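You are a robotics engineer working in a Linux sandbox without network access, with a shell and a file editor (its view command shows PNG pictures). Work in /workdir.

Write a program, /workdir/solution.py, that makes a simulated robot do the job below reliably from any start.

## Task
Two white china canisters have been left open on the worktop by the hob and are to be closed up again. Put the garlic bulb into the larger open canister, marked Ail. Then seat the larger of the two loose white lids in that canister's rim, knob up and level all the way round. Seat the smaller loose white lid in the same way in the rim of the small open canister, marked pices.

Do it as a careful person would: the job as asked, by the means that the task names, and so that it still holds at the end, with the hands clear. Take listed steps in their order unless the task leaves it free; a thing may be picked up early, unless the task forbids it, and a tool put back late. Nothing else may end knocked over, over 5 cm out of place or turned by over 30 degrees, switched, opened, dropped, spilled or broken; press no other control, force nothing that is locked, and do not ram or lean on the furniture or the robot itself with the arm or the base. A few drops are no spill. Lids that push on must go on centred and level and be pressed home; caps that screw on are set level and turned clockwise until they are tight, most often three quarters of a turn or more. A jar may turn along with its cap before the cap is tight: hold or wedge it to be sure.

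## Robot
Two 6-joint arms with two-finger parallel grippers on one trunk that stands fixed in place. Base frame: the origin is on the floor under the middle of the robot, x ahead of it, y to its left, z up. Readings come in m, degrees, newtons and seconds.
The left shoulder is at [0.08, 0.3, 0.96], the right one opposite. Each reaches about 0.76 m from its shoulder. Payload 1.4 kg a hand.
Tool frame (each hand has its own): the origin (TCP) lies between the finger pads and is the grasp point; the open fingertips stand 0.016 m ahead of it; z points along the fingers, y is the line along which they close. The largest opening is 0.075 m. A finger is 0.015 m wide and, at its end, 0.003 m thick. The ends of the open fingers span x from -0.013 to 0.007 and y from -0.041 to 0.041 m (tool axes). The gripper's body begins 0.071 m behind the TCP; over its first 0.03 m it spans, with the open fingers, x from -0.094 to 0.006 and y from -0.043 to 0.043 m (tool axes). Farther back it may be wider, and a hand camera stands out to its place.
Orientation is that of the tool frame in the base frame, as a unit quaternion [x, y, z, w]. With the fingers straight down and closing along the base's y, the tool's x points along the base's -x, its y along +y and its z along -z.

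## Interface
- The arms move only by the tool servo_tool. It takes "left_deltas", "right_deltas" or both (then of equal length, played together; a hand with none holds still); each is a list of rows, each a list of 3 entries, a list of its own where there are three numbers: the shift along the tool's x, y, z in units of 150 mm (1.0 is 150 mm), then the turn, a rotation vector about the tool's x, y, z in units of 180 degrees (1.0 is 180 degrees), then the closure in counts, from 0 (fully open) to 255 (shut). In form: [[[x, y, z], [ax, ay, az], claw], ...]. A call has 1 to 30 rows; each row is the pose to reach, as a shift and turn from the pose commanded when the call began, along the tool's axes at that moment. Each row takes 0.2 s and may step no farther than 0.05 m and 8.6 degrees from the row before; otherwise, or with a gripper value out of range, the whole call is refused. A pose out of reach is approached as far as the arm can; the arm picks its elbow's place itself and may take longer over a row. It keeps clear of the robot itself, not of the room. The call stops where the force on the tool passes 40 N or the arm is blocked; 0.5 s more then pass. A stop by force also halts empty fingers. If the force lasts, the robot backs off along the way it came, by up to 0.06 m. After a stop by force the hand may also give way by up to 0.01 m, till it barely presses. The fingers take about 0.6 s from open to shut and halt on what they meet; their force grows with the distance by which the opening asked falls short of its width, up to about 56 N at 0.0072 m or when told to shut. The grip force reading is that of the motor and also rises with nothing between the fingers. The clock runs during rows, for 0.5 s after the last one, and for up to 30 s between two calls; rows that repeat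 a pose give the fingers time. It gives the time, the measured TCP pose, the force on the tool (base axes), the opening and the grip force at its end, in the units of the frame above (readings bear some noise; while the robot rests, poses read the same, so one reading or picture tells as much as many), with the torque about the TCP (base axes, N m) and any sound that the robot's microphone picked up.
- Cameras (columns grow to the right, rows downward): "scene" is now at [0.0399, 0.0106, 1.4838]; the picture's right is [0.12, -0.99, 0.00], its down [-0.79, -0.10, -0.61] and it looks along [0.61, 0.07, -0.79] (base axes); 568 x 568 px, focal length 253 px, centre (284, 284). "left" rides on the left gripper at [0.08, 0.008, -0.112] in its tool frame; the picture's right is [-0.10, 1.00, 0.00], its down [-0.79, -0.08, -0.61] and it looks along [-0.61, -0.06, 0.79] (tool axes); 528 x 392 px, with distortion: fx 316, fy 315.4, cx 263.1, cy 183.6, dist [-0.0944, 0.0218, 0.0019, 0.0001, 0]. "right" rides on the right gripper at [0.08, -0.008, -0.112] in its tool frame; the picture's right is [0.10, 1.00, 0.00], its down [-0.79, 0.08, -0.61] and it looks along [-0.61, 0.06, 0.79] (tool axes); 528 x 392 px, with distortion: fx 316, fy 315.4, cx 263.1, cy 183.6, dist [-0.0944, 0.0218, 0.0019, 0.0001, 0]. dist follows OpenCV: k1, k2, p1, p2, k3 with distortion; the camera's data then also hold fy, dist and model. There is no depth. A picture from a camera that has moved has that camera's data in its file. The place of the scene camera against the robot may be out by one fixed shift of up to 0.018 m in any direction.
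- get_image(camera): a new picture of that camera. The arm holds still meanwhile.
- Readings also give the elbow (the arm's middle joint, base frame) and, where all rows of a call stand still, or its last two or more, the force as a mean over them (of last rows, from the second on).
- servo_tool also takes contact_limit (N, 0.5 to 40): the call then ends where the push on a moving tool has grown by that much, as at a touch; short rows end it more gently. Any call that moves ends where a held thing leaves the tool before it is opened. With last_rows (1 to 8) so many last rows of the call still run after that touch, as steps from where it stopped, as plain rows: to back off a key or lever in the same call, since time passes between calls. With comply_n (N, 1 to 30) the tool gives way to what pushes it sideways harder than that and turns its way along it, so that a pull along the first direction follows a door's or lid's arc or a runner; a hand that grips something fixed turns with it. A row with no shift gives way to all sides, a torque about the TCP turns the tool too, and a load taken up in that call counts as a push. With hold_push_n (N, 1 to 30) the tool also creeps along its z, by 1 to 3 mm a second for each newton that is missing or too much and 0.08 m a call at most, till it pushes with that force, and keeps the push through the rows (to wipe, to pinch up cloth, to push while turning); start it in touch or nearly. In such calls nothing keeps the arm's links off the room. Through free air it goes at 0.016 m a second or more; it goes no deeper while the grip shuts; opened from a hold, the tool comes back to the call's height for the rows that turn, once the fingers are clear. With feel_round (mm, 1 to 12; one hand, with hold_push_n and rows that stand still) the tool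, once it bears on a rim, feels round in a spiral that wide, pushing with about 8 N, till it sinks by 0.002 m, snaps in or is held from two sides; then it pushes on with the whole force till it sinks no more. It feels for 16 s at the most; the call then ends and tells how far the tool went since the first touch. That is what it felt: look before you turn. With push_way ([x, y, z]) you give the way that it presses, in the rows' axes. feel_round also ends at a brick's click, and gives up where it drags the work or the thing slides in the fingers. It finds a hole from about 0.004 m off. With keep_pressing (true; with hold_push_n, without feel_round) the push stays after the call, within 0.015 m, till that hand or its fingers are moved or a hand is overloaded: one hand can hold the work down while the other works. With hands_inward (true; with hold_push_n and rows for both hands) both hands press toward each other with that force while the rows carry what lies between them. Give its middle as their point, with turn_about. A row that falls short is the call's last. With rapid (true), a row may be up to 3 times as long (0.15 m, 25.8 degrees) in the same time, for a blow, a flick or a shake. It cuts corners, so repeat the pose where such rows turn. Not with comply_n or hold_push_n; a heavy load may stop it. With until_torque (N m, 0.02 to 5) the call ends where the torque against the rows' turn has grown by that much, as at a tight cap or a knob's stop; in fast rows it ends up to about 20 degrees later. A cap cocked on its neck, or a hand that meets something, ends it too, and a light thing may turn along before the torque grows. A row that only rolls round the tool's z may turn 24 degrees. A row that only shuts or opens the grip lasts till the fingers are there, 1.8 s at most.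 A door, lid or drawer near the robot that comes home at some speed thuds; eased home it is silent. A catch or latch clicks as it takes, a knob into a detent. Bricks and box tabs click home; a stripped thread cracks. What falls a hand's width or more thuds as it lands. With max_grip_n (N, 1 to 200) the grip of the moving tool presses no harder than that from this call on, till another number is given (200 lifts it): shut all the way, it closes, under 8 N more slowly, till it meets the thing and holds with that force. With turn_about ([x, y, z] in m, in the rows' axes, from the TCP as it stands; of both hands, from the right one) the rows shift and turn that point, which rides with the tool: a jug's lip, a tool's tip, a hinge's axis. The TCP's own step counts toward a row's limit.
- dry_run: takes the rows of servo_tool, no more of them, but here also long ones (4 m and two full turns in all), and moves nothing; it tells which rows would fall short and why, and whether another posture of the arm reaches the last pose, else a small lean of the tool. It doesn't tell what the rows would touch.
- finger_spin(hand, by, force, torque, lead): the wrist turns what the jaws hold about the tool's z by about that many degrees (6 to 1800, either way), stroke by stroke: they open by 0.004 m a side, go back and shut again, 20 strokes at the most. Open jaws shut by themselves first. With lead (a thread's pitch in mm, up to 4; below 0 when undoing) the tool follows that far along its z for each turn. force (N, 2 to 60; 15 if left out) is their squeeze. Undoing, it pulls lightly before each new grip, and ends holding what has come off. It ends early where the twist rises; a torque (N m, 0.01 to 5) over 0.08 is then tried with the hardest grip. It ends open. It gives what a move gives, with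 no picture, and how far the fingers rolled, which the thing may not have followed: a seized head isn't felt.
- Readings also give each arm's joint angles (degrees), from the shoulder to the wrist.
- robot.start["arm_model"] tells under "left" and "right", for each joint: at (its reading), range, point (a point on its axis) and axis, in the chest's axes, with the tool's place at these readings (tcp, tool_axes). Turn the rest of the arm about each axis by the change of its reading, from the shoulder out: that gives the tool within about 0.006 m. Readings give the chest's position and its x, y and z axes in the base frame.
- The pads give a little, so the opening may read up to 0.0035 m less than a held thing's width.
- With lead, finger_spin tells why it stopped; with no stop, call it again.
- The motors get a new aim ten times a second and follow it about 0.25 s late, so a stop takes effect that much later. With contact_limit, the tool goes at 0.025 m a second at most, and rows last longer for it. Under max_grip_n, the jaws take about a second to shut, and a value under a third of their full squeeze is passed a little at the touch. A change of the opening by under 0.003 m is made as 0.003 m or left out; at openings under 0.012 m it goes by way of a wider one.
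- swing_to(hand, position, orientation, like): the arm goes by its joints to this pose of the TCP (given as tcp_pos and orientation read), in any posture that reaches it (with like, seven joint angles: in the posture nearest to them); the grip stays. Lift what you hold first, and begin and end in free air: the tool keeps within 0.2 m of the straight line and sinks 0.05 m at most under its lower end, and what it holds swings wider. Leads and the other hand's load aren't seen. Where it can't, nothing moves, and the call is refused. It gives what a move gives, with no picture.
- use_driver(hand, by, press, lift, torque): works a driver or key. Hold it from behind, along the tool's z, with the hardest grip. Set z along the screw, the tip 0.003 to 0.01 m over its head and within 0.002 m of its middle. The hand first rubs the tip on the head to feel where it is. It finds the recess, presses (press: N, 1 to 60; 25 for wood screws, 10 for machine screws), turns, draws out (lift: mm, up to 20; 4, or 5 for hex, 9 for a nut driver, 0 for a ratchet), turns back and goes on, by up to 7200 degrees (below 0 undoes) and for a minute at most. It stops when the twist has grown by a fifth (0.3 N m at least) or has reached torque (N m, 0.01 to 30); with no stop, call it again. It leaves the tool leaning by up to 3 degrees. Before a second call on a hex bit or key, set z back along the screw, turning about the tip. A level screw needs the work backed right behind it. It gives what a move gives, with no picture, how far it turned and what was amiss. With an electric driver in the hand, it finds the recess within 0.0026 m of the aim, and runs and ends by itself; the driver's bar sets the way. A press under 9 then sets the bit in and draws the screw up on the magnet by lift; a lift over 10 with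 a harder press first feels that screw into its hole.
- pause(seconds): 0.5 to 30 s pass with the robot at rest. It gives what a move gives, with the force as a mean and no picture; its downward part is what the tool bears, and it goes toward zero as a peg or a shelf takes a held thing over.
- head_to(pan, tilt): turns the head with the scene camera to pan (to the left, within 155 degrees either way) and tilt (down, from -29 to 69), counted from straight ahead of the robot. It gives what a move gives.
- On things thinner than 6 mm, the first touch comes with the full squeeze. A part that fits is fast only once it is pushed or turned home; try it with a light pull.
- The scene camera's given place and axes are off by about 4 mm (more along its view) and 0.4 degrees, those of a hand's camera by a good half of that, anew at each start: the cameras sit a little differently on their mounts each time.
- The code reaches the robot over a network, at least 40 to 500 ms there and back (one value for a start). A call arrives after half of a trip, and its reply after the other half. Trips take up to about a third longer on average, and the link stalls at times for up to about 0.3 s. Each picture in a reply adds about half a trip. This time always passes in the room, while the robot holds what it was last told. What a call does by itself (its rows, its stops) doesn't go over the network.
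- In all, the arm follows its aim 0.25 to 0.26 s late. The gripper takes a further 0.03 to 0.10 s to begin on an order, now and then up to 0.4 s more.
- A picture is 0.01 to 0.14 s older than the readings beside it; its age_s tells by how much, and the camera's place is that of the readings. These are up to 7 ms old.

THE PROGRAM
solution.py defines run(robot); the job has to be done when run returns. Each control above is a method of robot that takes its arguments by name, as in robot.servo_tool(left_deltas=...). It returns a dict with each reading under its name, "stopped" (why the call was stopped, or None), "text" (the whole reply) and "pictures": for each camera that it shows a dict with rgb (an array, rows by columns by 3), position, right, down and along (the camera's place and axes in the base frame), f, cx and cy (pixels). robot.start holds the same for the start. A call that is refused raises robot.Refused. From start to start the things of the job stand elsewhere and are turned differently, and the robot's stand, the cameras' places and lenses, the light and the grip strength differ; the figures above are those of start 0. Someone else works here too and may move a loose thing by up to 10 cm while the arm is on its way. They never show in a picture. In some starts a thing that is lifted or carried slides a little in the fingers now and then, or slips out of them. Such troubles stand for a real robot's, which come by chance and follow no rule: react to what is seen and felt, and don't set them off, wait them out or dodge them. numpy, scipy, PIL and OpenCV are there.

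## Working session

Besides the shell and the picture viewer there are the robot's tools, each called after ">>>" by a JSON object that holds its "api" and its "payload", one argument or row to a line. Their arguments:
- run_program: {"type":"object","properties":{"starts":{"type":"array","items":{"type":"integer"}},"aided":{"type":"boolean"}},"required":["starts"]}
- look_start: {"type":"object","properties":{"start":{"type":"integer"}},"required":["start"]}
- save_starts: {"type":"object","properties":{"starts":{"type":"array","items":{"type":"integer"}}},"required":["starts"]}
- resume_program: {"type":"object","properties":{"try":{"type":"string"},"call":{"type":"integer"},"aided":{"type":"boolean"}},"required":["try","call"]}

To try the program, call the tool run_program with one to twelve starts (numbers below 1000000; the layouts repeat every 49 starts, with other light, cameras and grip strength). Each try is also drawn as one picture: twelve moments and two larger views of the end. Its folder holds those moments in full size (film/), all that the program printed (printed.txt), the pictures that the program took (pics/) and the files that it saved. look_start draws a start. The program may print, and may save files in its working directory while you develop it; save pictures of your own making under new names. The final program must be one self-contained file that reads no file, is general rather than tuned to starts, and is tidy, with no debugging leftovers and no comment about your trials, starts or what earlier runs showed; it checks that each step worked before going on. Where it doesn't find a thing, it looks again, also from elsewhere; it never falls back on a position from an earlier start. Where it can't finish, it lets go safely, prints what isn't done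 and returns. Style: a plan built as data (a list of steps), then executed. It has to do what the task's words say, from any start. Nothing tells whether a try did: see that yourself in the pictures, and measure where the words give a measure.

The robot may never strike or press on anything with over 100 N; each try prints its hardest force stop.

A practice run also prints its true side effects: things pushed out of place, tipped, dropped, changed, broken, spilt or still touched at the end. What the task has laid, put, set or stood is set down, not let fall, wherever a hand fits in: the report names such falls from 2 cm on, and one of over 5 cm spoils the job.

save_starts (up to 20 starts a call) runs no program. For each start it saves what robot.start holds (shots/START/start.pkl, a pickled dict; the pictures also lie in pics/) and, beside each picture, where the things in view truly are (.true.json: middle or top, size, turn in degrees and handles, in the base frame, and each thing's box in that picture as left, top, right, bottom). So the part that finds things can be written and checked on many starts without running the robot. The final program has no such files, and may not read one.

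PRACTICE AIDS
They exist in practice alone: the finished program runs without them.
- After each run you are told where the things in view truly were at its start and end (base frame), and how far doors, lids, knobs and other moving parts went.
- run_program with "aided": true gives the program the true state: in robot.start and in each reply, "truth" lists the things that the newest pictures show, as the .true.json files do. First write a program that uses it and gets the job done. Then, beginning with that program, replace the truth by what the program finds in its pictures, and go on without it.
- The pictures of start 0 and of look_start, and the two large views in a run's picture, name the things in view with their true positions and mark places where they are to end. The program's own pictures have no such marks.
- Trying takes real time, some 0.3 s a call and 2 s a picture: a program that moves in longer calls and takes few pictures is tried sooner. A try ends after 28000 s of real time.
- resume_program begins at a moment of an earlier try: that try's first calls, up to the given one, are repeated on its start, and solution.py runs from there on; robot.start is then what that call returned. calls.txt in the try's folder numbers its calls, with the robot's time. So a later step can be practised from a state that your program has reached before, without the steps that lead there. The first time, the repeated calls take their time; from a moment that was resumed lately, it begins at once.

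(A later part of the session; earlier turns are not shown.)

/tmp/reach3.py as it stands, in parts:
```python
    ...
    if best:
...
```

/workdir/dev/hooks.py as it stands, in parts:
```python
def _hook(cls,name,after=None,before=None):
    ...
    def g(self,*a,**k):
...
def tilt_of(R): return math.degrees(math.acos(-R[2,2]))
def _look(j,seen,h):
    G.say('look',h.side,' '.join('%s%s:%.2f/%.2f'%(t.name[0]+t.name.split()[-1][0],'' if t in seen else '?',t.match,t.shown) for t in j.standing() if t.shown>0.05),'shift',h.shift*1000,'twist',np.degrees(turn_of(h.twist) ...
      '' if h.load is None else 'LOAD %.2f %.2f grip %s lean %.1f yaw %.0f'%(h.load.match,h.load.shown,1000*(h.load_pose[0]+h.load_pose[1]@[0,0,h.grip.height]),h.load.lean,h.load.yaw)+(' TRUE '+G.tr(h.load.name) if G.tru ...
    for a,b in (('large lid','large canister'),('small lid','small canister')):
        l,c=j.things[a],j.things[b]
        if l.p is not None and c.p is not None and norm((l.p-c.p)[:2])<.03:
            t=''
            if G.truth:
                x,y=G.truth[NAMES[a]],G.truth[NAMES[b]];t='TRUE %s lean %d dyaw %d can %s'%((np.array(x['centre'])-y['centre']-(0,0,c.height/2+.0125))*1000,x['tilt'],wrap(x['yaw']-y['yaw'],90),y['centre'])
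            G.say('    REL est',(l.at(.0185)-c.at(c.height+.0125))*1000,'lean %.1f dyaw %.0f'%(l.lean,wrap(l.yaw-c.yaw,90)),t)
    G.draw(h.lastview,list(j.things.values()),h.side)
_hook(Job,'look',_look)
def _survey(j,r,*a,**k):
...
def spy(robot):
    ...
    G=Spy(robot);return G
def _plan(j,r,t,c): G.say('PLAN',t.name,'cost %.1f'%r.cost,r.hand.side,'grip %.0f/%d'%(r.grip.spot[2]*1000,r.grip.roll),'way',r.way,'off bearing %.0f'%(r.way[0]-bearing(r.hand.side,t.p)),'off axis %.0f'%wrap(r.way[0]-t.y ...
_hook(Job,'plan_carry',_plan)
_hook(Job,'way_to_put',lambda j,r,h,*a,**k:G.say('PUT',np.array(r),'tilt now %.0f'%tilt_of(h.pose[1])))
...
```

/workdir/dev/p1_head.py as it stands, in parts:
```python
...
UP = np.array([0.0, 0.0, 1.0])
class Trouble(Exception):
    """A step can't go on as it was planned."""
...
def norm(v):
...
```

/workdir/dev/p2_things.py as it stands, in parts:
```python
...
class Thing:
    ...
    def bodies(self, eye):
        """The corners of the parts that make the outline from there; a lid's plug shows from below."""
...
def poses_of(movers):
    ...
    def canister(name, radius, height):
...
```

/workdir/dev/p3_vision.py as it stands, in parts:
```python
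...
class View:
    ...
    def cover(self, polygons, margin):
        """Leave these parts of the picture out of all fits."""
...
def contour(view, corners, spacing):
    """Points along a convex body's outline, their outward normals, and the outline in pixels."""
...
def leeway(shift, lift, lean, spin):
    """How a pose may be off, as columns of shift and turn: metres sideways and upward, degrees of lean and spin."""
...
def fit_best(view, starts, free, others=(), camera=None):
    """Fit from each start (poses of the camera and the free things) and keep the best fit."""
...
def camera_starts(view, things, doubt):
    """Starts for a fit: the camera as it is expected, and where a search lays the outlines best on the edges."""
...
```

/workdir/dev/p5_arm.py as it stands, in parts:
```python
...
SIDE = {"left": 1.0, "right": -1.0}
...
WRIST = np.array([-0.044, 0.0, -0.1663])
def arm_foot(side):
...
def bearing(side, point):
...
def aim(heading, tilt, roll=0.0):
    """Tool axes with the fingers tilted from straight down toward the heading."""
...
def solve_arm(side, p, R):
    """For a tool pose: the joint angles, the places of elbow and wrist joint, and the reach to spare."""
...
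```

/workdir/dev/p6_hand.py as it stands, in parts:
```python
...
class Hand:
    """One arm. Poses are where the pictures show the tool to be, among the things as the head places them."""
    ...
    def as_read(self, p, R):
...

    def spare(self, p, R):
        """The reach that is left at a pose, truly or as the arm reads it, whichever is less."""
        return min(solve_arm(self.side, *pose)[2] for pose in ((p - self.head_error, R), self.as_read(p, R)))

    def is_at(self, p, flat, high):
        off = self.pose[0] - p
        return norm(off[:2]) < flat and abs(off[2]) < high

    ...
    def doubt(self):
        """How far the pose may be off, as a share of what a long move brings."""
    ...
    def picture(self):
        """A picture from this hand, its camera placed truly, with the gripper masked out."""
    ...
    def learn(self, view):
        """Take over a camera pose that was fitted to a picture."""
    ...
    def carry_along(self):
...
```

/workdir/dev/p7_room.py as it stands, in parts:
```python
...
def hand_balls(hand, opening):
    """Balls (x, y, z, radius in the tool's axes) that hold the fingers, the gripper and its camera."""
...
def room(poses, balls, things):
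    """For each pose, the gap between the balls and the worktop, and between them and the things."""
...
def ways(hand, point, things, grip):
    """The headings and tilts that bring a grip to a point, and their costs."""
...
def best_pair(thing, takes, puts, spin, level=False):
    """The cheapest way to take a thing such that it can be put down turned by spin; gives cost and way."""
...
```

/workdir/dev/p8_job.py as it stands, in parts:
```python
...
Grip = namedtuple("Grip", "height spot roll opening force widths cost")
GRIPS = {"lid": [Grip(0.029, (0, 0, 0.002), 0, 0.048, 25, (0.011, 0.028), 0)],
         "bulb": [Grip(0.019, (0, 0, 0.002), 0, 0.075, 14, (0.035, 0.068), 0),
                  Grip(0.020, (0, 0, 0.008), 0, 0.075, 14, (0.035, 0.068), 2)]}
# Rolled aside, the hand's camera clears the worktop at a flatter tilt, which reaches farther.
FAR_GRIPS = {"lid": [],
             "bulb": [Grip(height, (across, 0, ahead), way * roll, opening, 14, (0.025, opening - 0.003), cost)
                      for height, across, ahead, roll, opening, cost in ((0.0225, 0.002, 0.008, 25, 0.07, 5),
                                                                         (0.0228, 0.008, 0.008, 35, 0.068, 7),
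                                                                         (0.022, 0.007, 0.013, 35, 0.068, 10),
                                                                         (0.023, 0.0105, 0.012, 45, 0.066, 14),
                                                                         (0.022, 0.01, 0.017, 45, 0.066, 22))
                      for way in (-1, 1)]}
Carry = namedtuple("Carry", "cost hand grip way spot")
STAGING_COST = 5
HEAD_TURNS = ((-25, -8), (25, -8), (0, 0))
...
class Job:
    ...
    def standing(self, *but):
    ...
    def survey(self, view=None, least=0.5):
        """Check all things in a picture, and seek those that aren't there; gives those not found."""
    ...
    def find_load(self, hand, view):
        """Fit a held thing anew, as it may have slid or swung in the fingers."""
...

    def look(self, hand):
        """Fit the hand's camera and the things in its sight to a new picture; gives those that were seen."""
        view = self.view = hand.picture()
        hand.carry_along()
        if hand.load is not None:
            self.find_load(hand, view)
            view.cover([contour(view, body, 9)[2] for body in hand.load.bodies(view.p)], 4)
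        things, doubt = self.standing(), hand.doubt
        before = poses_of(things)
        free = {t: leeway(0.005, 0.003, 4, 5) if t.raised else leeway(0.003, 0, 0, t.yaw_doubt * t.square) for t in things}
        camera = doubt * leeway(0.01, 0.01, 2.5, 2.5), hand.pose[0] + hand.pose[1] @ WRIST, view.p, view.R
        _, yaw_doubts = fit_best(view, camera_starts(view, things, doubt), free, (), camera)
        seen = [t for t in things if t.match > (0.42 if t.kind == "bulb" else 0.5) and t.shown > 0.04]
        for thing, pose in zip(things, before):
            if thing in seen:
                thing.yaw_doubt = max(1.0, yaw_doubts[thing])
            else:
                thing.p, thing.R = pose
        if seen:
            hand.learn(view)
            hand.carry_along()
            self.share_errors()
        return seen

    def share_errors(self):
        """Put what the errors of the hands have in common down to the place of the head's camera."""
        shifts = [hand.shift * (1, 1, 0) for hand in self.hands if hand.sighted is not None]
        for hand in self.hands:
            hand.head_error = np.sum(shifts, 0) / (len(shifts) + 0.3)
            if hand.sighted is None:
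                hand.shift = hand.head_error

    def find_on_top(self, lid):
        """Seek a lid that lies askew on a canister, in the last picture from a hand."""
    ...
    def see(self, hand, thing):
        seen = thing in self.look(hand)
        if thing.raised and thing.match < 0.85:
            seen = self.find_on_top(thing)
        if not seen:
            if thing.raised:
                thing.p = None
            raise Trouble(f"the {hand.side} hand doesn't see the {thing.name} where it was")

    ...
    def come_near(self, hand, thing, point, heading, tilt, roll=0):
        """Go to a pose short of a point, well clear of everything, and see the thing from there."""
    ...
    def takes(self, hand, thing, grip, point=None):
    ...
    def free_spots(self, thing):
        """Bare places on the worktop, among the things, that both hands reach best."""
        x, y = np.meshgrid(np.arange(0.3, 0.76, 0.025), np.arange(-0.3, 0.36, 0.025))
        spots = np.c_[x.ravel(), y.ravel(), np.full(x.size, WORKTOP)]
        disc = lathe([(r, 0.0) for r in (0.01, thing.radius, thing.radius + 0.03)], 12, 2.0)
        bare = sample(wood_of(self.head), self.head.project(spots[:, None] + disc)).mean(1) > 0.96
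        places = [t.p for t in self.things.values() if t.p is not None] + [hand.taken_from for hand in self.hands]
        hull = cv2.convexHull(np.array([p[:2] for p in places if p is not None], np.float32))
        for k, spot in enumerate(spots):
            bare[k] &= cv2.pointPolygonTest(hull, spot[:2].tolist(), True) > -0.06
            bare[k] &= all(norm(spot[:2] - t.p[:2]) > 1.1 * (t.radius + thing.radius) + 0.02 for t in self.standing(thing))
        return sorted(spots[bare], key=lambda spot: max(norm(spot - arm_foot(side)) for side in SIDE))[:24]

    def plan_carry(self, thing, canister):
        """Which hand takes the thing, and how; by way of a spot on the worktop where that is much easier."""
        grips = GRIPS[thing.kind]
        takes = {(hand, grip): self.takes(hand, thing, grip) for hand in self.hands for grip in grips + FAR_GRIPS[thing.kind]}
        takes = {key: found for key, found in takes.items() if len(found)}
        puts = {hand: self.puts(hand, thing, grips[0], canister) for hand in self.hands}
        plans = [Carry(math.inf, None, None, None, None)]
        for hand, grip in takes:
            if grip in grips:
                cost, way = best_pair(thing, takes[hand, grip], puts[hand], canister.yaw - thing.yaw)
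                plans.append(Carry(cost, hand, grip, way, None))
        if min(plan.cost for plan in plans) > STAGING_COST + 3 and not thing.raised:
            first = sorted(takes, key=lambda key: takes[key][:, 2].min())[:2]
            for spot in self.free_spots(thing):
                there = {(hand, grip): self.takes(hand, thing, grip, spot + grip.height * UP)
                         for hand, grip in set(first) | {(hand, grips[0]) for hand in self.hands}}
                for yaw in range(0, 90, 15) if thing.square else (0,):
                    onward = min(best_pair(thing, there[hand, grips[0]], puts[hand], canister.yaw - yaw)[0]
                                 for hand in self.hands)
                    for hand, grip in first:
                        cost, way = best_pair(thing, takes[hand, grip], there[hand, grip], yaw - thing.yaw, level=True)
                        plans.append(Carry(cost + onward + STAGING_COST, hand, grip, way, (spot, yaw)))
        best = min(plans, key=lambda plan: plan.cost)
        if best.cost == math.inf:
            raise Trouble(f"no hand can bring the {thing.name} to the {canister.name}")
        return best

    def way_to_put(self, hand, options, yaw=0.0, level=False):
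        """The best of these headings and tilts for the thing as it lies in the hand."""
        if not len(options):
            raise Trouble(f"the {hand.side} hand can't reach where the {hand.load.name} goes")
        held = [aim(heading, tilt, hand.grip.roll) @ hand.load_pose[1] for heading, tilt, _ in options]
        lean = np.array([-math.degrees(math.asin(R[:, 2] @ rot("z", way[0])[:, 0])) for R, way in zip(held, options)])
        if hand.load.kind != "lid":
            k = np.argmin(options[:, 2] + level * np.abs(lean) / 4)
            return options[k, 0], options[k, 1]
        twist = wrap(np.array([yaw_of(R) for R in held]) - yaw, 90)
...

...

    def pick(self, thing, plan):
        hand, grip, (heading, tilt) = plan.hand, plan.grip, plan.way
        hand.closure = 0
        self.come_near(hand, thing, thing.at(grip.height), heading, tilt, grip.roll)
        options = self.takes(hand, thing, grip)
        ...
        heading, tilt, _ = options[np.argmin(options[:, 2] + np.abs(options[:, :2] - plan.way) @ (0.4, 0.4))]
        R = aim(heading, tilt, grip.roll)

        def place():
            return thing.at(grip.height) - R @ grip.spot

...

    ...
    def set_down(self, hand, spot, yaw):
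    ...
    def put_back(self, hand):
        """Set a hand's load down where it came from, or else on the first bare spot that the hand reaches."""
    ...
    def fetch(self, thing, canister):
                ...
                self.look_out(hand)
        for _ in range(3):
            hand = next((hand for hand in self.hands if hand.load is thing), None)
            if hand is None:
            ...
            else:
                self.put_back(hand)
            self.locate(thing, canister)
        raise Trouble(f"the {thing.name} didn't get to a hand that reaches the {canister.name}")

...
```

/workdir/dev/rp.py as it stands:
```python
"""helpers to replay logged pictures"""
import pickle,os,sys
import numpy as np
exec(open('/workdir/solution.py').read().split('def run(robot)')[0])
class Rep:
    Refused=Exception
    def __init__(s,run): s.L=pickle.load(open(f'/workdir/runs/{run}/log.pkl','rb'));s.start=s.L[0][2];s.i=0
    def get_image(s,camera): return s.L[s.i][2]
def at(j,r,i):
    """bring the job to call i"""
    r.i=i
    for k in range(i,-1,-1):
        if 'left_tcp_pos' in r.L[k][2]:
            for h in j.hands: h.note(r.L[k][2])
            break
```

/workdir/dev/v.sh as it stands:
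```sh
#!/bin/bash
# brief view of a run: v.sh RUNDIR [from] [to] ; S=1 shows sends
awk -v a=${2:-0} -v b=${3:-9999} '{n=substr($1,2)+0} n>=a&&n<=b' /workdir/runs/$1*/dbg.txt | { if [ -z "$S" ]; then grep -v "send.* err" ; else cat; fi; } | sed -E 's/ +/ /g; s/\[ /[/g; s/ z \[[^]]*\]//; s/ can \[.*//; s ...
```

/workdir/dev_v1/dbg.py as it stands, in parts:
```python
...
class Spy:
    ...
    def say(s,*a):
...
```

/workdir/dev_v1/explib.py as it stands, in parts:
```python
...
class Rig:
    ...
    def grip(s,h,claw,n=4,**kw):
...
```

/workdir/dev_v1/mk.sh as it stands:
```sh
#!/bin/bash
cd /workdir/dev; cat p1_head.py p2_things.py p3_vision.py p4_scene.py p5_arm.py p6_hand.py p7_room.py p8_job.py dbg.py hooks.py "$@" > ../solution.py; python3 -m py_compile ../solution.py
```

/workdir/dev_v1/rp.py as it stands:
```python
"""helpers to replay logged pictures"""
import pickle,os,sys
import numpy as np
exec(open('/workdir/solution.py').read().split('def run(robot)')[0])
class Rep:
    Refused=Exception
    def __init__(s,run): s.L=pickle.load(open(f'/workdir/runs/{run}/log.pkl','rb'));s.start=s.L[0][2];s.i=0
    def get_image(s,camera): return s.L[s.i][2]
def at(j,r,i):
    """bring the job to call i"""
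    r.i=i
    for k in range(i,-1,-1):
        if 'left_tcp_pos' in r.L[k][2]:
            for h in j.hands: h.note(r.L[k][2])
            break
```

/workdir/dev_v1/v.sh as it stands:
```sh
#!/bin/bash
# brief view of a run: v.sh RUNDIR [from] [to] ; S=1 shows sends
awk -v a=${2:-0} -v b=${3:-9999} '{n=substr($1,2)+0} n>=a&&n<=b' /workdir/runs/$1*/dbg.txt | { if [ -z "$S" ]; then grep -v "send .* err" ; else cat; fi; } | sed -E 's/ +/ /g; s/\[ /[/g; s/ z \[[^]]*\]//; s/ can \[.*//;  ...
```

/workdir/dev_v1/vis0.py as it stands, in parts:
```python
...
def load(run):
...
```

View /tmp/m.png

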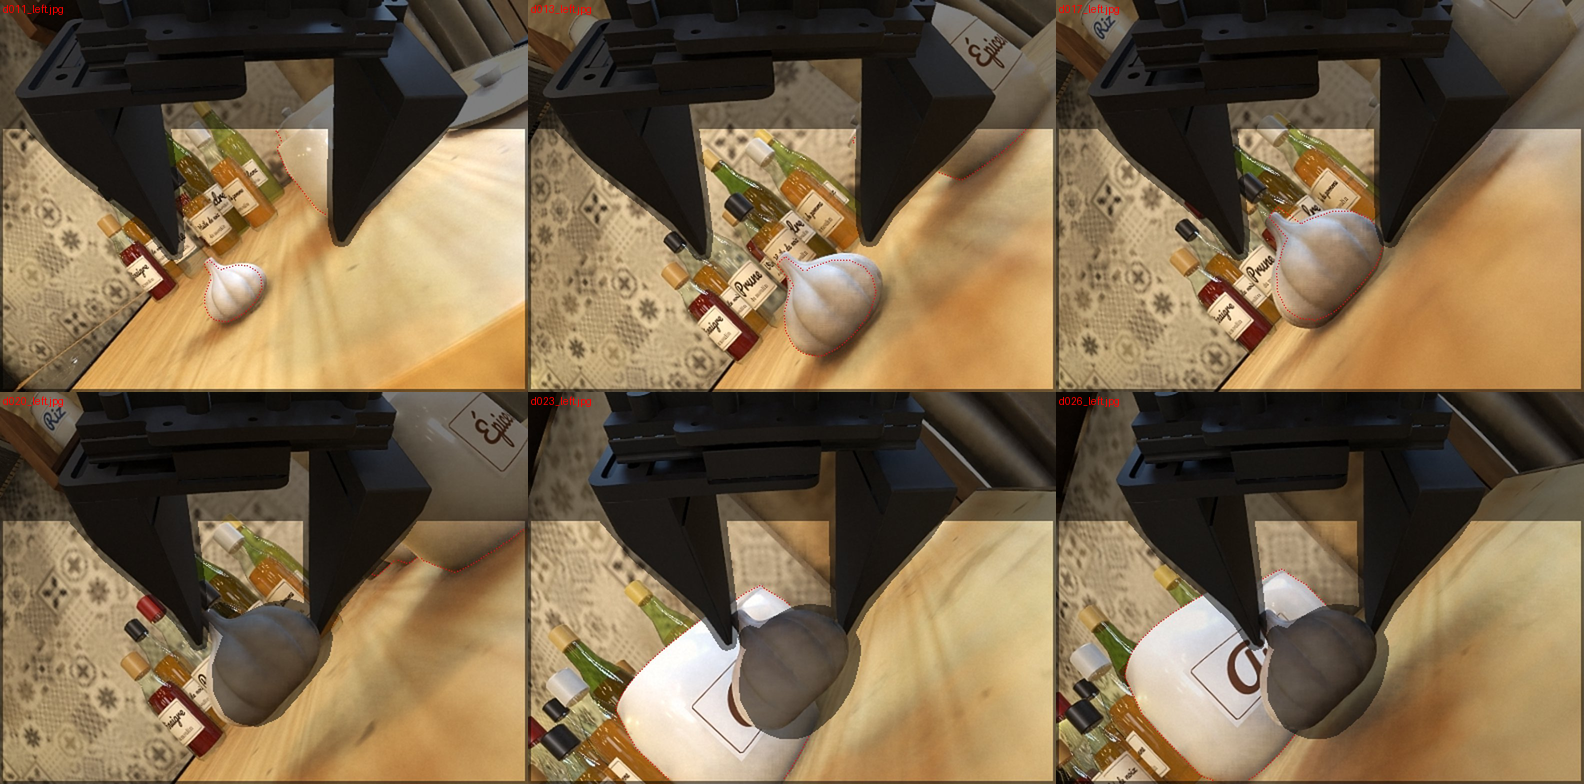

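```bash
cd /workdir/dev; cat > /tmp/rl.py <<'E'
exec(open('/workdir/dev/rp.py').read())
import time
run,upto=sys.argv[1],int(sys.argv[2]);force=float(sys.argv[3]) if len(sys.argv)>3 else 0
os.makedirs('/tmp/rl',exist_ok=True);os.chdir('/tmp/rl');os.system('rm -f d*.jpg')
r=Rep(run);spy(r);j=Job(r)
if force:
    old=Hand.doubt.fget;Hand.doubt=property(lambda s:max(force,old(s)))
G.out=sys.stdout
for i,(n,k,rep) in enumerate(r.L[:upto+1]):
    G.log=r.L[:i+1];G.see(rep)
    if n=='get_image':
        at(j,r,i)
        if k['camera']=='scene': j.survey()
        else:
            h=j.hands[k['camera']=='right'];t=time.time();j.look(h);g=j.things['garlic'];p,R=h.pose
            print('     garlic',g.p*1000,'in tool',1000*R.T@(g.at(.022)-p),'tcp z %.1f'%(p[2]*1000-900),'%.1fs'%(time.time()-t))
E
OMP_NUM_THREADS=1 python3 /tmp/rl.py 024_start34 17 | cut -c1-170; OMP_NUM_THREADS=1 python3 /tmp/rl.py 024_start34 17 1.0 | cut -c1-170; python3 mont.py /tmp/m.png 3 0.5 /tmp/rl/d01*_left.jpg
```

```text
Traceback (most recent call last):
  File "/tmp/rl.py", line 5, in <module>
    r=Rep(run);spy(r);j=Job(r)
               ^^^
NameError: name 'spy' is not defined
Traceback (most recent call last):
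  File "/tmp/rl.py", line 5, in <module>
    r=Rep(run);spy(r);j=Job(r)
               ^^^
NameError: name 'spy' is not defined
Traceback (most recent call last):
  File "/workdir/dev/mont.py", line 12, in <module>
    if __name__=='__main__': mont(sys.argv[4:],sys.argv[1],int(sys.argv[2]),float(sys.argv[3]))
                             ~~~~^^^^^^^^^^^^^^^^^^^^^^^^^^^^^^^^^^^^^^^^^^^^^^^^^^^^^^^^^^^^^^
  File "/workdir/dev/mont.py", line 4, in mont
    ims=[Image.open(f).convert('RGB') if isinstance(f,str) else Image.fromarray(f) for f in files]
         ~~~~~~~~~~^^^
FileNotFoundError: [Errno 2] No such file or directory: '/tmp/rl/d01*_left.jpg'
```

View /tmp/m.png

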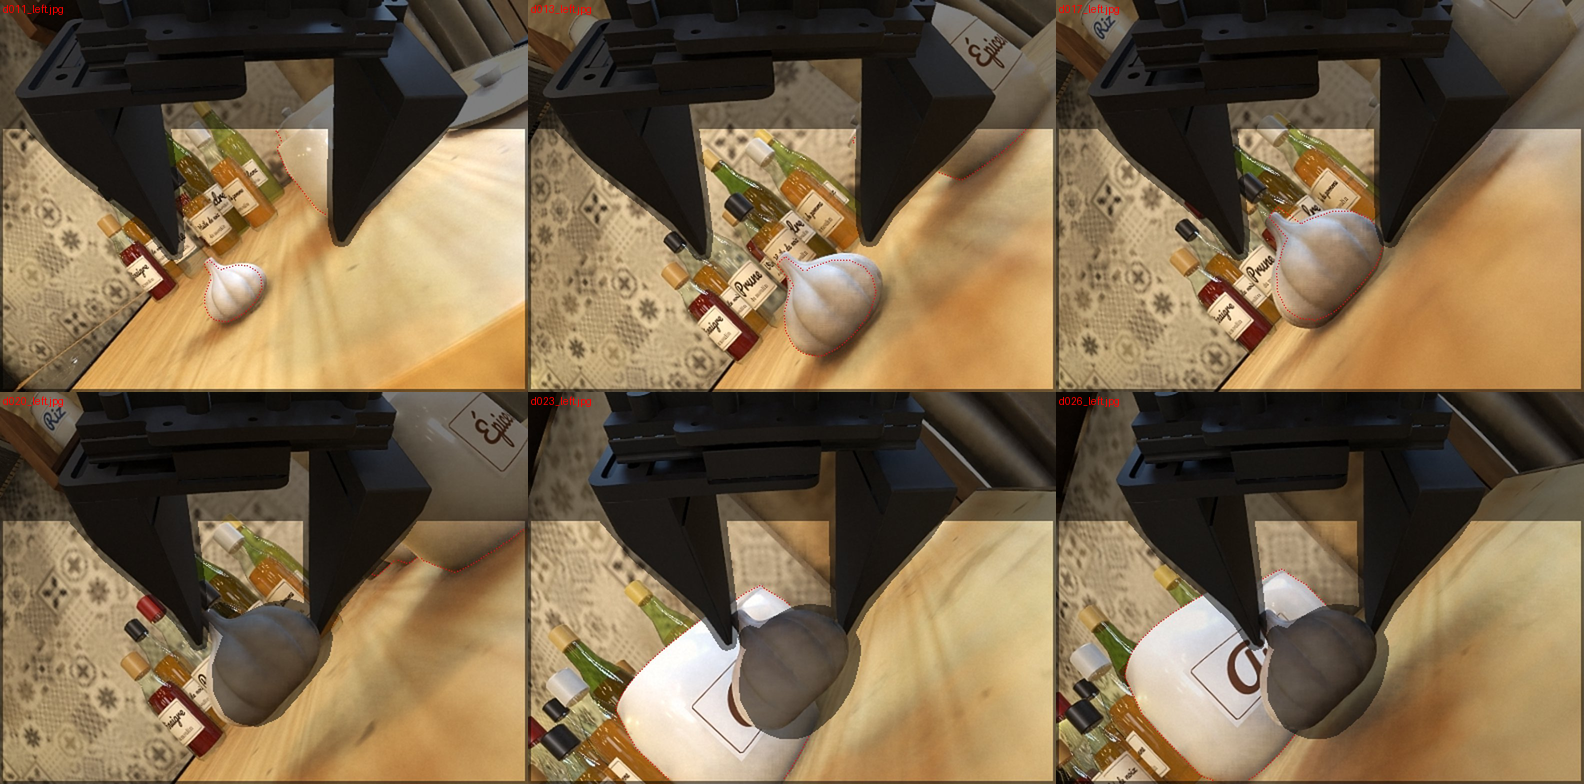

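```bash
cd /workdir/dev; sed -i "s#^import time#import time;exec(open('/workdir/dev/dbg.py').read());exec(open('/workdir/dev/hooks.py').read().split('_run=run')[0])#" /tmp/rl.py
OMP_NUM_THREADS=1 python3 /tmp/rl.py 024_start34 17 | cut -c1-170; OMP_NUM_THREADS=1 python3 /tmp/rl.py 024_start34 17 1.0 | cut -c1-170
```

```text
[3 8s] survey lc(604,-192,-9)0.77 sc(630,-2,37)0.88 ll(477,2,26)0.92 sl(388,164,-22)0.87 gg(768,61,-0)0.92 sc(633,-353,0)0.86
[5 16s] look left lc:0.78/0.46 sc:0.83/0.50 ll:0.96/1.00 sl:0.98/0.37 gg:0.89/1.00 sc:0.92/0.44 shift [ 0.6  5.6 -2.6] twist [-0.4  1.2 -0.9] tilt 22 s43 
     garlic [767.7  59.8 900. ] in tool [-311.3  -26.6  337.9] tcp z 215.6 2.5s
[8 25s] look right lc:0.81/0.75 sc:0.93/0.40 ll:0.94/1.00 sl:0.89/0.18 gg:0.79/0.48 sc:0.93/1.00 shift [12.2 11.2  0.2] twist [ 2.9  3.8 -2.1] tilt 20 s43 
     garlic [767.6  59.9 900. ] in tool [-358.2  145.   329.4] tcp z 218.5 3.0s
[11 43s] look left sc:0.68/0.26 gg:0.74/1.00 sc?:0.24/0.07 shift [ 0.2  7.8 -2.8] twist [ 0.2  2.1 -1.9] tilt 55 s38 
     garlic [766.5  59.5 900. ] in tool [-34.9  26.1 147.3] tcp z 71.2 1.5s
[13 48s] look left sc:0.59/0.20 gg:0.52/1.00 shift [ 3.3  8.6 -4.1] twist [-0.1  2.5 -2.8] tilt 72 s27 
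     garlic [765.8  59.2 900. ] in tool [ 17.6 -15.6  50.3] tcp z 59.7 1.4s
[17 56s] look left gg:0.63/0.94 shift [ 3.6  8.2 -5.4] twist [ 0.   2.6 -2.8] tilt 72 s11 
     garlic [765.5  59.7 900. ] in tool [ 8.5 -0.9 16.7] tcp z 33.5 0.3s
[3 8s] survey lc(604,-192,-9)0.77 sc(630,-2,37)0.88 ll(477,2,26)0.92 sl(388,164,-22)0.87 gg(768,61,-0)0.92 sc(633,-353,0)0.86
[5 16s] look left lc:0.78/0.46 sc:0.83/0.50 ll:0.96/1.00 sl:0.98/0.37 gg:0.89/1.00 sc:0.92/0.44 shift [ 0.6  5.6 -2.6] twist [-0.4  1.2 -0.9] tilt 22 s43 
     garlic [767.7  59.8 900. ] in tool [-311.3  -26.6  337.9] tcp z 215.6 2.4s
[8 25s] look right lc:0.81/0.75 sc:0.93/0.40 ll:0.94/1.00 sl:0.89/0.18 gg:0.79/0.48 sc:0.93/1.00 shift [12.2 11.2  0.2] twist [ 2.9  3.8 -2.1] tilt 20 s43 
     garlic [767.6  59.9 900. ] in tool [-358.2  145.   329.4] tcp z 218.5 2.9s
[11 43s] look left sc:0.68/0.26 gg:0.74/1.00 sc?:0.24/0.07 shift [ 0.2  7.8 -2.8] twist [ 0.2  2.1 -1.9] tilt 55 s38 
     garlic [766.5  59.5 900. ] in tool [-34.9  26.1 147.3] tcp z 71.2 1.4s
[13 48s] look left sc:0.58/0.18 gg:0.84/1.00 shift [10.   3.6 -5.4] twist [ 0.3  2.2 -3.3] tilt 72 s27 
     garlic [765.1  59.7 900. ] in tool [ 18.5 -15.8  41.2] tcp z 57.7 1.3s
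[17 56s] look left gg:0.80/0.94 shift [ 7.3  3.4 -5.1] twist [ 0.8  2.1 -3.7] tilt 72 s11 
     garlic [765.4  59.7 900. ] in tool [11.7  0.9 10.4] tcp z 32.7 1.2s
```

```bash
cd /workdir/dev; python3 - <<'E'
s=open('p8_job.py').read()
s=s.replace("(0.022, 0.01, 0.017, 45, 0.066, 22))","(0.0235, 0.0095, 0.018, 45, 0.066, 22))")
old=s[s.index("    def look(self, hand):"):s.index("    def share_errors")]
new='''    def look(self, hand):
        """Take a picture from a hand, and fit its load, its camera and the things in sight; gives those seen."""
        view = self.view = hand.picture()
        hand.carry_along()
        if hand.load is not None:
            self.find_load(hand, view)
            view.cover([contour(view, body, 9)[2] for body in hand.load.bodies(view.p)], 4)
        return self.fit_view(hand, hand.doubt)

    def fit_view(self, hand, doubt):
        view, things = self.view, self.standing()
        before = poses_of(things)
        free = {t: leeway(0.005, 0.003, 4, 5) if t.raised else leeway(0.003, 0, 0, t.yaw_doubt * t.square) for t in things}
        camera = doubt * leeway(0.01, 0.01, 2.5, 2.5), hand.pose[0] + hand.pose[1] @ WRIST, view.p, view.R
        _, yaw_doubts = fit_best(view, camera_starts(view, things, doubt), free, (), camera)
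        seen = [t for t in things if t.match > (0.42 if t.kind == "bulb" else 0.5) and t.shown > 0.04]
        for thing, pose in zip(things, before):
            if thing in seen:
                thing.yaw_doubt = max(1.0, yaw_doubts[thing])
            else:
                thing.p, thing.R = pose
        if seen:
            hand.learn(view)
            hand.carry_along()
            self.share_errors()
        return seen

'''
s=s.replace(old,new)
s=s.replace('''            seen = self.find_on_top(thing)
        if not seen:''','''            seen = self.find_on_top(thing)
        elif thing.kind == "bulb" and thing.match < 0.7:
            seen = thing in self.fit_view(hand, 1.0)
        if not seen:''')
s=s.replace('''        """Bare places on the worktop, among the things, that both hands reach best."""''','''        """Bare places on the worktop among the things: those that both hands reach best, and those nearest to it."""''')
s=s.replace('''        return sorted(spots[bare], key=lambda spot: max(norm(spot - arm_foot(side)) for side in SIDE))[:24]
''','''        reach = np.array([np.linalg.norm(spots - arm_foot(side), axis=1) for side in SIDE])
        central = np.argsort(reach.max(0))
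        near = np.argsort(np.linalg.norm(spots - thing.p, axis=1) + (reach.min(0) > 0.65))
        return list(spots[np.r_[central[bare[central]][:24], near[bare[near]][:8]]])
''')
s=s.replace('''                        plans.append(Carry(cost + onward + STAGING_COST, hand, grip, way, (spot, yaw)))''','''                        cost += onward + STAGING_COST + 2 * grip.cost * norm(spot - thing.p)
                        plans.append(Carry(cost, hand, grip, way, (spot, yaw)))''')
open('p8_job.py','w').write(s)
s=open('hooks.py').read()
s=s.replace("def _look(j,seen,h):","def _look(j,seen,h,*a):").replace("_hook(Job,'look',_look)","_hook(Job,'fit_view',_look)")
open('hooks.py','w').write(s)
E
./mk.sh; python3 /tmp/reach3.py | tail -2;  OMP_NUM_THREADS=1 python3 fake.py 34 46 | tail -20
```

```text
-45 (0.0095, 0, 0.018) (np.float64(0.756), array([12. , 70. ,  8.5])) finger 2.9 cam 1.2 [array([  4.9, -15.9,  54.5]), array([-11.1,  30.8,  10.6])]
45 (0.0095, 0, 0.018) (np.float64(0.768), array([-12.,  74.,  10.])) finger 2.3 cam 2.0 [array([-10.2, -30.8,   9.9]), array([ 2.7, 15.9, 54.7])]
34 cpu 52 t 191 calls 112 g 4 L 0/0 l 0/-0 {'fall garlic': 0.094, 'top': -0.001} put the garlic into the large canister: the left hand doesn't reach the garlic that way
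46 cpu 59 t 17 calls 17 g 346 L 180/3 l 241/-30 {'top': -0.014} put the garlic into the large canister: no hand can bring the garlic to the large canister
put the garlic into the large canister: no hand can bring the garlic to the large canister
put the garlic into the large canister: no hand can bring the garlic to the large canister
put the garlic into the large canister: no hand can bring the garlic to the large canister
put the garlic into the large canister: no hand can bring the garlic to the large canister
put the garlic into the large canister: no hand can bring the garlic to the large canister
put the garlic into the large canister: no hand can bring the garlic to the large canister
put the garlic into the large canister: no hand can bring the garlic to the large canister
Not done: put the garlic into the large canister; seat the large lid on the large canister; seat the small lid on the small canister
```

```bash
cd /workdir/dev; python3 - <<'E'
s=open('p8_job.py').read()
a=s.index('FAR_GRIPS = ');b=s.index('Carry = ')
s=s[:a]+'''FAR_GRIPS = {"lid": [],
             "bulb": [Grip(height, (across, 0, ahead), way * roll, opening, 14, (0.025, opening - 0.003), cost)
                      for roll, opening, height, across, ahead, cost in ((25, 0.070, 0.0225, 0.0020, 0.008, 5),
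                                                                         (35, 0.068, 0.0228, 0.0080, 0.008, 7),
                                                                         (35, 0.068, 0.0220, 0.0070, 0.013, 10),
                                                                         (45, 0.066, 0.0230, 0.0105, 0.012, 14),
                                                                         (45, 0.066, 0.0235, 0.0095, 0.018, 22),
                                                                         (45, 0.066, 0.0220, 0.0095, 0.024, 40))
                      for way in (-1, 1)]}
'''+s[b:]
old=s[s.index("        hand, grip, (heading, tilt) = plan.hand"):s.index("        R = aim(heading, tilt, grip.roll)\n\n        def place")]
new='''        hand = plan.hand
        hand.closure = 0
        self.come_near(hand, thing, thing.at(plan.grip.height), *plan.way, plan.grip.roll)
        options = [(cost + 0.4 * np.abs(way - plan.way).sum(), grip, *way)
                   for grip in GRIPS[thing.kind] + FAR_GRIPS[thing.kind] if grip.roll == plan.grip.roll
                   for *way, cost in self.takes(hand, thing, grip)]
        if not options:
            raise Trouble(f"the {hand.side} hand doesn't reach the {thing.name} that way")
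        _, grip, heading, tilt = min(options)
'''
s=s.replace(old,new)
open('p8_job.py','w').write(s)
s=open('p6_hand.py').read()
old=s[s.index("    def spare"):s.index("    def is_at")]
new='''    def spare(self, p, R):
        """The reach that is left at a pose as the arm reads it; far from the last picture, also as it truly is."""
        read = self.as_read(p, R)
        near = self.sighted is not None and norm(read[0] - self.sighted[0]) < 0.07
        return min(solve_arm(self.side, *pose)[2] for pose in [read] + [(p - self.head_error, R)] * (not near))

'''
s=s.replace(old,new)
open('p6_hand.py','w').write(s)
E
./mk.sh; python3 /tmp/reach3.py | tail -2;  OMP_NUM_THREADS=1 python3 fake.py 46 | tail -20
```

```text
-45 (0.0095, 0, 0.024) (np.float64(0.762), array([12. , 70. ,  8.6])) finger 3.5 cam 1.7 [array([ -0.8, -15.9,  55. ]), array([-16.7,  30.8,  11.2])]
45 (0.0095, 0, 0.024) (np.float64(0.772), array([-12. ,  74. ,   9.2])) finger 2.4 cam 2.1 [array([-15.9, -30.8,  10. ]), array([-3.1, 15.9, 54.9])]
46 cpu 68 t 30 calls 22 g 346 L 180/3 l 241/-30 {'top': -0.014} put the garlic into the large canister: the left hand doesn't reach the garlic that way
put the garlic into the large canister: no hand can bring the garlic to the large canister
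put the garlic into the large canister: no hand can bring the garlic to the large canister
put the garlic into the large canister: no hand can bring the garlic to the large canister
put the garlic into the large canister: no hand can bring the garlic to the large canister
put the garlic into the large canister: no hand can bring the garlic to the large canister
put the garlic into the large canister: no hand can bring the garlic to the large canister
put the garlic into the large canister: no hand can bring the garlic to the large canister
Not done: put the garlic into the large canister; seat the large lid on the large canister; seat the small lid on the small canister
```

>>> {"api": "run_program", "payload": {
  "starts": [46],
  "aided": true
}}

```text
start 46: the program ran to its end; ended at 117 s after 31 calls; force stops 0; side effects: none; picture: runs/025_start46/film.png
truly, at the start (base frame, m): garlic bulb middle [0.789, 0.084, 0.926], turned 37.0 degrees; garlic canister middle [0.577, -0.189, 0.955], turned -134.0 degrees; garlic canister lid middle [0.536, -0.014, 0.918], turned -131.0 degrees; spice canister lid middle [0.672, 0.217, 0.918], turned 119.0 degrees; spice canister middle [0.711, -0.021, 0.944], turned 149.0 degrees; dishwasher start button middle [0.512, -0.327, 0.771], slid to -0.0 (shut 0.0, open 0.002); dishwasher program dial middle [0.503, -0.047, 0.777], turned to 0.0 degrees (shut 0.0, open 240.0); dishwasher power button middle [0.512, 0.013, 0.771], slid to -0.0 (shut 0.0, open 0.002); salt canister middle [0.73, -0.327, 0.955], turned -180.0 degrees; salt canister lid middle [0.73, -0.327, 1.022], turned -180.0 degrees
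truly, at the end (base frame, m): garlic bulb middle [0.796, 0.073, 0.926], turned 44.0 degrees; garlic canister middle [0.577, -0.189, 0.955], turned -134.0 degrees; garlic canister lid middle [0.536, -0.014, 0.918], turned -131.0 degrees; spice canister lid middle [0.672, 0.217, 0.918], turned 119.0 degrees; spice canister middle [0.711, -0.021, 0.944], turned 149.0 degrees; salt canister lid middle [0.73, -0.327, 1.022], turned -180.0 degrees; salt canister middle [0.73, -0.327, 0.955], turned -180.0 degrees
truly, parts that move: dishwasher start button slides from 0 (shut) to 2 (open) mm: -0 at the start, -0 to -0 on the way, -0 at the end; dishwasher program dial turns from 0 (shut) to 240 (open) degrees: 0 at the start, 0 to 0 on the way, 0 at the end; dishwasher power button slides from 0 (shut) to 2 (open) mm: -0 at the start, -0 to -0 on the way, -0 at the end
put the garlic into the large canister: the left hand didn't get hold of the garlic
put the garlic into the large canister: no hand can bring the garlic to the large canister
put the garlic into the large canister: no hand can bring the garlic to the large canister
put the garlic into the large canister: no hand can bring the garlic to the large canister
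put the garlic into the large canister: no hand can bring the garlic to the large canister
put the garlic into the large canister: no hand can bring the garlic to the large canister
put the garlic into the large canister: no hand can bring the garlic to the large canister
put the garlic into the large canister: no hand can bring the garlic to the large canister
Not done: put the garlic into the large canister; seat the large lid on the large canister; seat the small lid on the small canister
```

```bash
cd /workdir; S=1 dev/v.sh 025_start46 8 36
```

```text
[8 24s] look right lc:0.83/0.82 sc:0.86/0.92 ll:0.95/1.00 sl:0.96/1.00 gg:0.96/0.41 sc:0.96/0.68 shift [-2.3 2.6 3.1] tilt 24 s43 
[9 29s] send right 10 err spare 127 q4 65 F [6.8 8.6 3.6] op 74.3 
[9 29s] send-miss right err [17.1 21.8 9.3]
[9 29s] PLAN garlic cost 107.9 left grip 24/-45 way [-4.1 70. ] off bearing 12 off axis -4 (array([70., 10., 90.]), 0)
[10 43s] send left 21 err spare 46 q4 23 F [-6.3 2. -1.9] op 75.0 
[10 43s] send-miss left err [-0.8 0.4 0.5]
[11 43s] look left sc:0.91/0.37 sl:0.92/1.00 gg:0.79/1.00 shift [3.3 7.8 0.3] tilt 53 s47 
[12 47s] send left 11 err spare 31 q4 -2 F [2.2 -0.3 0.5] op 75.0 
[12 47s] send-miss left err [-0.4 -0.7 3.1]
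[13 47s] look left sc:0.82/0.09 gg:0.77/1.00 shift [1.8 8.2 -0.1] tilt 70 s33 
[14 48s] send left 1 err spare 31 q4 -2 F [-6.6 1.8 -0.3] op 65.9 
[15 53s] send left 22 err spare 9 q4 5 F [-9. 1.8 0.2] op 65.9 
[15 53s] send-miss left err [-0.1 -0.7 3.4]
[16 54s] send left 2 err spare 9 q4 4 F [-3.4 0.7 3.1] op 65.9 
[17 56s] send left 3 err spare 9 q4 5 F [2. -1.3 2.8] op 65.9 
[17 56s] send-miss left err [0.4 -0.4 3.9]
[18 56s] look left gg:0.74/1.00 shift [1.8 8.3 -0.3] tilt 71 s10 
[19 61s] send left 5 err spare 9 q4 5 F [4.4 -2. 2.8] op 0.0 {'max_grip_n': 14}
[20 63s] send left 3 err spare 9 q4 5 F [0.8 -0.3 1.9] op 65.7 
[20 63s] TROUBLE the left hand didn't get hold of the garlic
[21 64s] send left 3 err spare 9 q4 5 F [-0.1 -0.1 1.7] op 65.7 
[23 73s] send left 39 err spare 21 q4 2 F [9.6 -2.3 -0.6] op 65.7 
[23 73s] send-miss left err [-0.5 -0.1 -2.1]
[24 79s] send left 24 err spare 128 q4 66 F [3.2 -0.5 2.4] op 74.9 
[24 79s] send-miss left err [-2.1 -0.9 1. ]
[25 79s] survey lc(578,-185,45)0.85 sc(712,-15,56)0.91 ll(535,-10,50)0.93 sl(670,219,29)0.98 gg(798,77,-0)0.93 sc(731,-323,-0)0.93
[25 79s] TROUBLE no hand can bring the garlic to the large canister
[26 79s] survey lc(578,-185,45)0.85 sc(712,-15,56)0.91 ll(535,-10,50)0.93 sl(670,219,29)0.98 gg(798,77,-0)0.93 sc(731,-323,-0)0.93
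[26 79s] TROUBLE no hand can bring the garlic to the large canister
[27 79s] survey lc(578,-185,45)0.85 sc(712,-15,56)0.91 ll(535,-10,50)0.93 sl(670,219,29)0.98 gg(798,77,-0)0.93 sc(731,-323,-0)0.93
[27 79s] TROUBLE no hand can bring the garlic to the large canister
[28 79s] survey lc(578,-185,45)0.85 sc(712,-15,56)0.91 ll(535,-10,50)0.93 sl(670,219,29)0.98 gg(798,77,-0)0.93 sc(731,-323,-0)0.93
[28 79s] TROUBLE no hand can bring the garlic to the large canister
[29 79s] survey lc(578,-185,45)0.85 sc(712,-15,56)0.91 ll(535,-10,50)0.93 sl(670,219,29)0.98 gg(798,77,-0)0.93 sc(731,-323,-0)0.93
[29 79s] TROUBLE no hand can bring the garlic to the large canister
[30 79s] survey lc(578,-185,45)0.85 sc(712,-15,56)0.91 ll(535,-10,50)0.93 sl(670,219,29)0.98 gg(798,77,-0)0.93 sc(731,-323,-0)0.93
[30 79s] TROUBLE no hand can bring the garlic to the large canister
[31 79s] survey lc(578,-185,45)0.85 sc(712,-15,56)0.91 ll(535,-10,50)0.93 sl(670,219,29)0.98 gg(798,77,-0)0.93 sc(731,-323,-0)0.93
[31 79s] TROUBLE no hand can bring the garlic to the large canister
```

```bash
cd /workdir/dev; cat > /tmp/c46.py <<'E'
exec(open('/workdir/dev/rp.py').read())
np.set_printoptions(precision=1,suppress=True)
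r=Rep('025_start46');j=Job(r)
for i in (3,5,8):
    at(j,r,i)
    j.survey() if i==3 else j.look(j.hands[i==8])
h=j.hands[0];g=j.things['garlic'];print(g.p*1000,h.head_error*1000,h.shift*1000)
for grip in FAR_GRIPS['bulb']:
    if abs(grip.roll)<45: continue
    for name,T in (('all',j.standing(g)),('nolid',j.standing(g,j.things['small lid'])),('none',[])):
        w=ways(h,g.at(grip.height),T,grip)
        print(grip.roll,grip.spot[2],name,len(w),w[w[:,2].argmin()] if len(w) else '')
grip=FAR_GRIPS['bulb'][-3];print(grip);b=bearing('left',g.p)
for off in range(-30,7,3):
  for t in (72,74,76):
    R=aim(b+off,t,grip.roll);p=g.at(grip.height)-R@grip.spot;B=hand_balls(h,grip.opening)
    print(off,t,'spare %.1f'%(h.spare(p,R)*1000),[ '%.1f'%(1000*room([(p,R)],B,[x])[1][0]) for x in (j.things['small lid'],j.things['small canister'])],'floor %.1f'%(room([(p,R)],B,[])[0][0]*1000))
E
OMP_NUM_THREADS=1 python3 /tmp/c46.py
```

```text
[790.2  89.2 900. ] [-1.4  2.8  0. ] [-1.   3.8  4.1]
-45 0.012 all 0 
-45 0.012 nolid 0 
-45 0.012 none 0 
45 0.012 all 0 
45 0.012 nolid 0 
45 0.012 none 0 
-45 0.018 all 0 
-45 0.018 nolid 0 
-45 0.018 none 0 
45 0.018 all 0 
45 0.018 nolid 4 [-34.1  74.    8.2]
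45 0.018 none 6 [-28.1  74.    7.6]
-45 0.024 all 1 [-4.1 70.   8.7]
-45 0.024 nolid 1 [-4.1 70.   8.7]
-45 0.024 none 1 [-4.1 70.   8.7]
45 0.024 all 0 
45 0.024 nolid 9 [-34.1  74.    6.5]
45 0.024 none 11 [-28.1  74.    6. ]
Grip(height=0.0235, spot=(0.0095, 0, 0.018), roll=45, opening=0.066, force=14, widths=(0.025, 0.063), cost=22)
-30 72 spare -5.0 ['13.0', '45.7'] floor 2.6
-30 74 spare -0.2 ['9.7', '47.7'] floor 2.0
-30 76 spare 4.4 ['5.1', '49.6'] floor -3.0
-27 72 spare -1.6 ['6.8', '40.2'] floor 2.6
-27 74 spare 3.3 ['5.0', '42.1'] floor 2.0
-27 76 spare 7.8 ['1.8', '44.0'] floor -3.0
-24 72 spare 1.2 ['0.4', '34.6'] floor 2.6
-24 74 spare 6.1 ['-2.3', '36.5'] floor 2.0
-24 76 spare 10.7 ['-3.4', '38.3'] floor -3.0
-21 72 spare 3.3 ['-4.1', '28.9'] floor 2.6
-21 74 spare 8.3 ['-8.3', '30.8'] floor 2.0
-21 76 spare 12.9 ['-10.8', '32.6'] floor -3.0
-18 72 spare 4.8 ['-5.1', '23.2'] floor 2.6
-18 74 spare 9.8 ['-10.0', '25.1'] floor 2.0
-18 76 spare 14.4 ['-15.0', '26.9'] floor -3.0
-15 72 spare 5.7 ['-7.2', '17.5'] floor 2.6
-15 74 spare 10.7 ['-10.0', '19.3'] floor 2.0
-15 76 spare 15.4 ['-15.0', '21.1'] floor -3.0
-12 72 spare 5.9 ['-8.9', '11.7'] floor 2.6
-12 74 spare 10.9 ['-10.0', '13.5'] floor 2.0
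-12 76 spare 15.6 ['-15.0', '15.2'] floor -3.0
-9 72 spare 5.5 ['-8.2', '5.9'] floor 2.6
-9 74 spare 10.6 ['-10.0', '7.6'] floor 2.0
-9 76 spare 15.2 ['-15.0', '9.3'] floor -3.0
-6 72 spare 4.5 ['-6.2', '-0.0'] floor 2.6
-6 74 spare 9.5 ['-10.0', '1.7'] floor 2.0
-6 76 spare 14.2 ['-15.0', '3.3'] floor -3.0
-3 72 spare 2.8 ['-5.1', '-6.0'] floor 2.6
-3 74 spare 7.9 ['-10.0', '-4.3'] floor 2.0
-3 76 spare 12.6 ['-15.0', '-2.7'] floor -3.0
0 72 spare 0.5 ['-4.7', '-11.9'] floor 2.6
0 74 spare 5.6 ['-9.2', '-10.3'] floor 2.0
0 76 spare 10.3 ['-12.5', '-8.8'] floor -3.0
3 72 spare -2.3 ['-1.8', '-17.9'] floor 2.6
3 74 spare 2.7 ['-5.1', '-16.4'] floor 2.0
3 76 spare 7.4 ['-6.7', '-14.9'] floor -3.0
6 72 spare -5.8 ['3.3', '-23.8'] floor 2.6
6 74 spare -0.7 ['1.0', '-22.4'] floor 2.0
6 76 spare 3.9 ['0.0', '-21.0'] floor -3.0
```

```bash
cd /workdir/dev; python3 - <<'E'
s=open('p8_job.py').read()
a=s.index('    def plan_carry');b=s.index('    def way_to_put')
s=s[:a]+'''    def plan_carry(self, thing, canister, clear_of=None):
        """Which hand takes the thing, and how; by way of a spot on the worktop where that is much easier.

        With clear_of, only ways by a spot well away from that other thing count.
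        """
        grips = GRIPS[thing.kind]
        takes = {(hand, grip): self.takes(hand, thing, grip) for hand in self.hands for grip in grips + FAR_GRIPS[thing.kind]}
        takes = {key: found for key, found in takes.items() if len(found)}
        puts = {hand: self.puts(hand, thing, grips[0], canister) for hand in self.hands}
        plans = [Carry(math.inf, thing, None, None, None, None)]
        for hand, grip in takes:
            if grip in grips and clear_of is None:
                cost, way = best_pair(thing, takes[hand, grip], puts[hand], canister.yaw - thing.yaw)
                plans.append(Carry(cost, thing, hand, grip, way, None))
        if takes and min(plan.cost for plan in plans) > STAGING_COST + 3 and not thing.raised:
            first = sorted(takes, key=lambda key: takes[key][:, 2].min())[:2]
            for spot in (s for s in self.free_spots(thing) if clear_of is None or norm(s - clear_of.p) > 0.22):
                there = {(hand, grip): self.takes(hand, thing, grip, spot + grip.height * UP)
                         for hand, grip in set(first) | {(hand, grips[0]) for hand in self.hands}}
                for yaw in range(0, 90, 15) if thing.square else (0,):
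                    onward = min(best_pair(thing, there[hand, grips[0]], puts[hand], canister.yaw - yaw)[0]
                                 for hand in self.hands)
                    for hand, grip in first:
                        cost, way = best_pair(thing, takes[hand, grip], there[hand, grip], yaw - thing.yaw, level=True)
                        cost += onward + STAGING_COST + 2 * grip.cost * norm(spot - thing.p)
                        plans.append(Carry(cost, thing, hand, grip, way, (spot, yaw)))
        return min(plans, key=lambda plan: plan.cost)

    def plan_fetch(self, thing, canister):
        """The next carry toward getting a thing to a canister: its own, or that of a loose lid that is in the way."""
        plan = self.plan_carry(thing, canister)
        for lid in self.standing(thing):
            if lid.kind == "lid" and not lid.raised and plan.cost > 30 and norm(lid.p - thing.p) < 0.22:
                place, lid.p = lid.p, None
                gain = plan.cost - self.plan_carry(thing, canister).cost
                lid.p = place
                aside = self.plan_carry(lid, canister, clear_of=thing)
                if gain > aside.cost:
                    return aside
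        if plan.cost == math.inf:
            raise Trouble(f"no hand can bring the {thing.name} to the {canister.name}")
        return plan

'''+s[b:]
s=s.replace('"cost hand grip way spot"','"cost thing hand grip way spot"').replace("0.024, 40))","0.024, 60))")
s=s.replace('''    def pick(self, thing, plan):
        hand = plan.hand
''','''    def pick(self, plan):
        hand, thing = plan.hand, plan.thing
''')
a=s.index('        for _ in range(3):\n            hand = next(');b=s.index('            else:\n                self.put_back(hand)')
s=s[:a]+'''        for _ in range(5):
            hand = next((hand for hand in self.hands if hand.load is not None), None)
            if hand is None:
                plan = self.plan_fetch(thing, canister)
                self.pick(plan)
                if plan.spot is None:
                    return plan.hand
                self.set_down(plan.hand, *plan.spot)
            elif hand.load is thing and hand.grip in GRIPS[thing.kind] and len(self.puts(hand, thing, hand.grip, canister)):
                return hand
'''+s[b:]
open('p8_job.py','w').write(s)
s=open('hooks.py').read()
s=s.replace("def _plan(j,r,t,c): G.say(","def _plan(j,r,t,c): t=r.thing;G.say(").replace("_hook(Job,'plan_carry',_plan)","_hook(Job,'plan_fetch',_plan)")
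open('hooks.py','w').write(s)
E
./mk.sh; OMP_NUM_THREADS=1 python3 fake.py 46 | tail -20
```

```text
46 cpu 79 t 232 calls 130 g 9 L 0/-0 l 3/0 {'top': -0.014, 'fall garlic': 0.097} 
```

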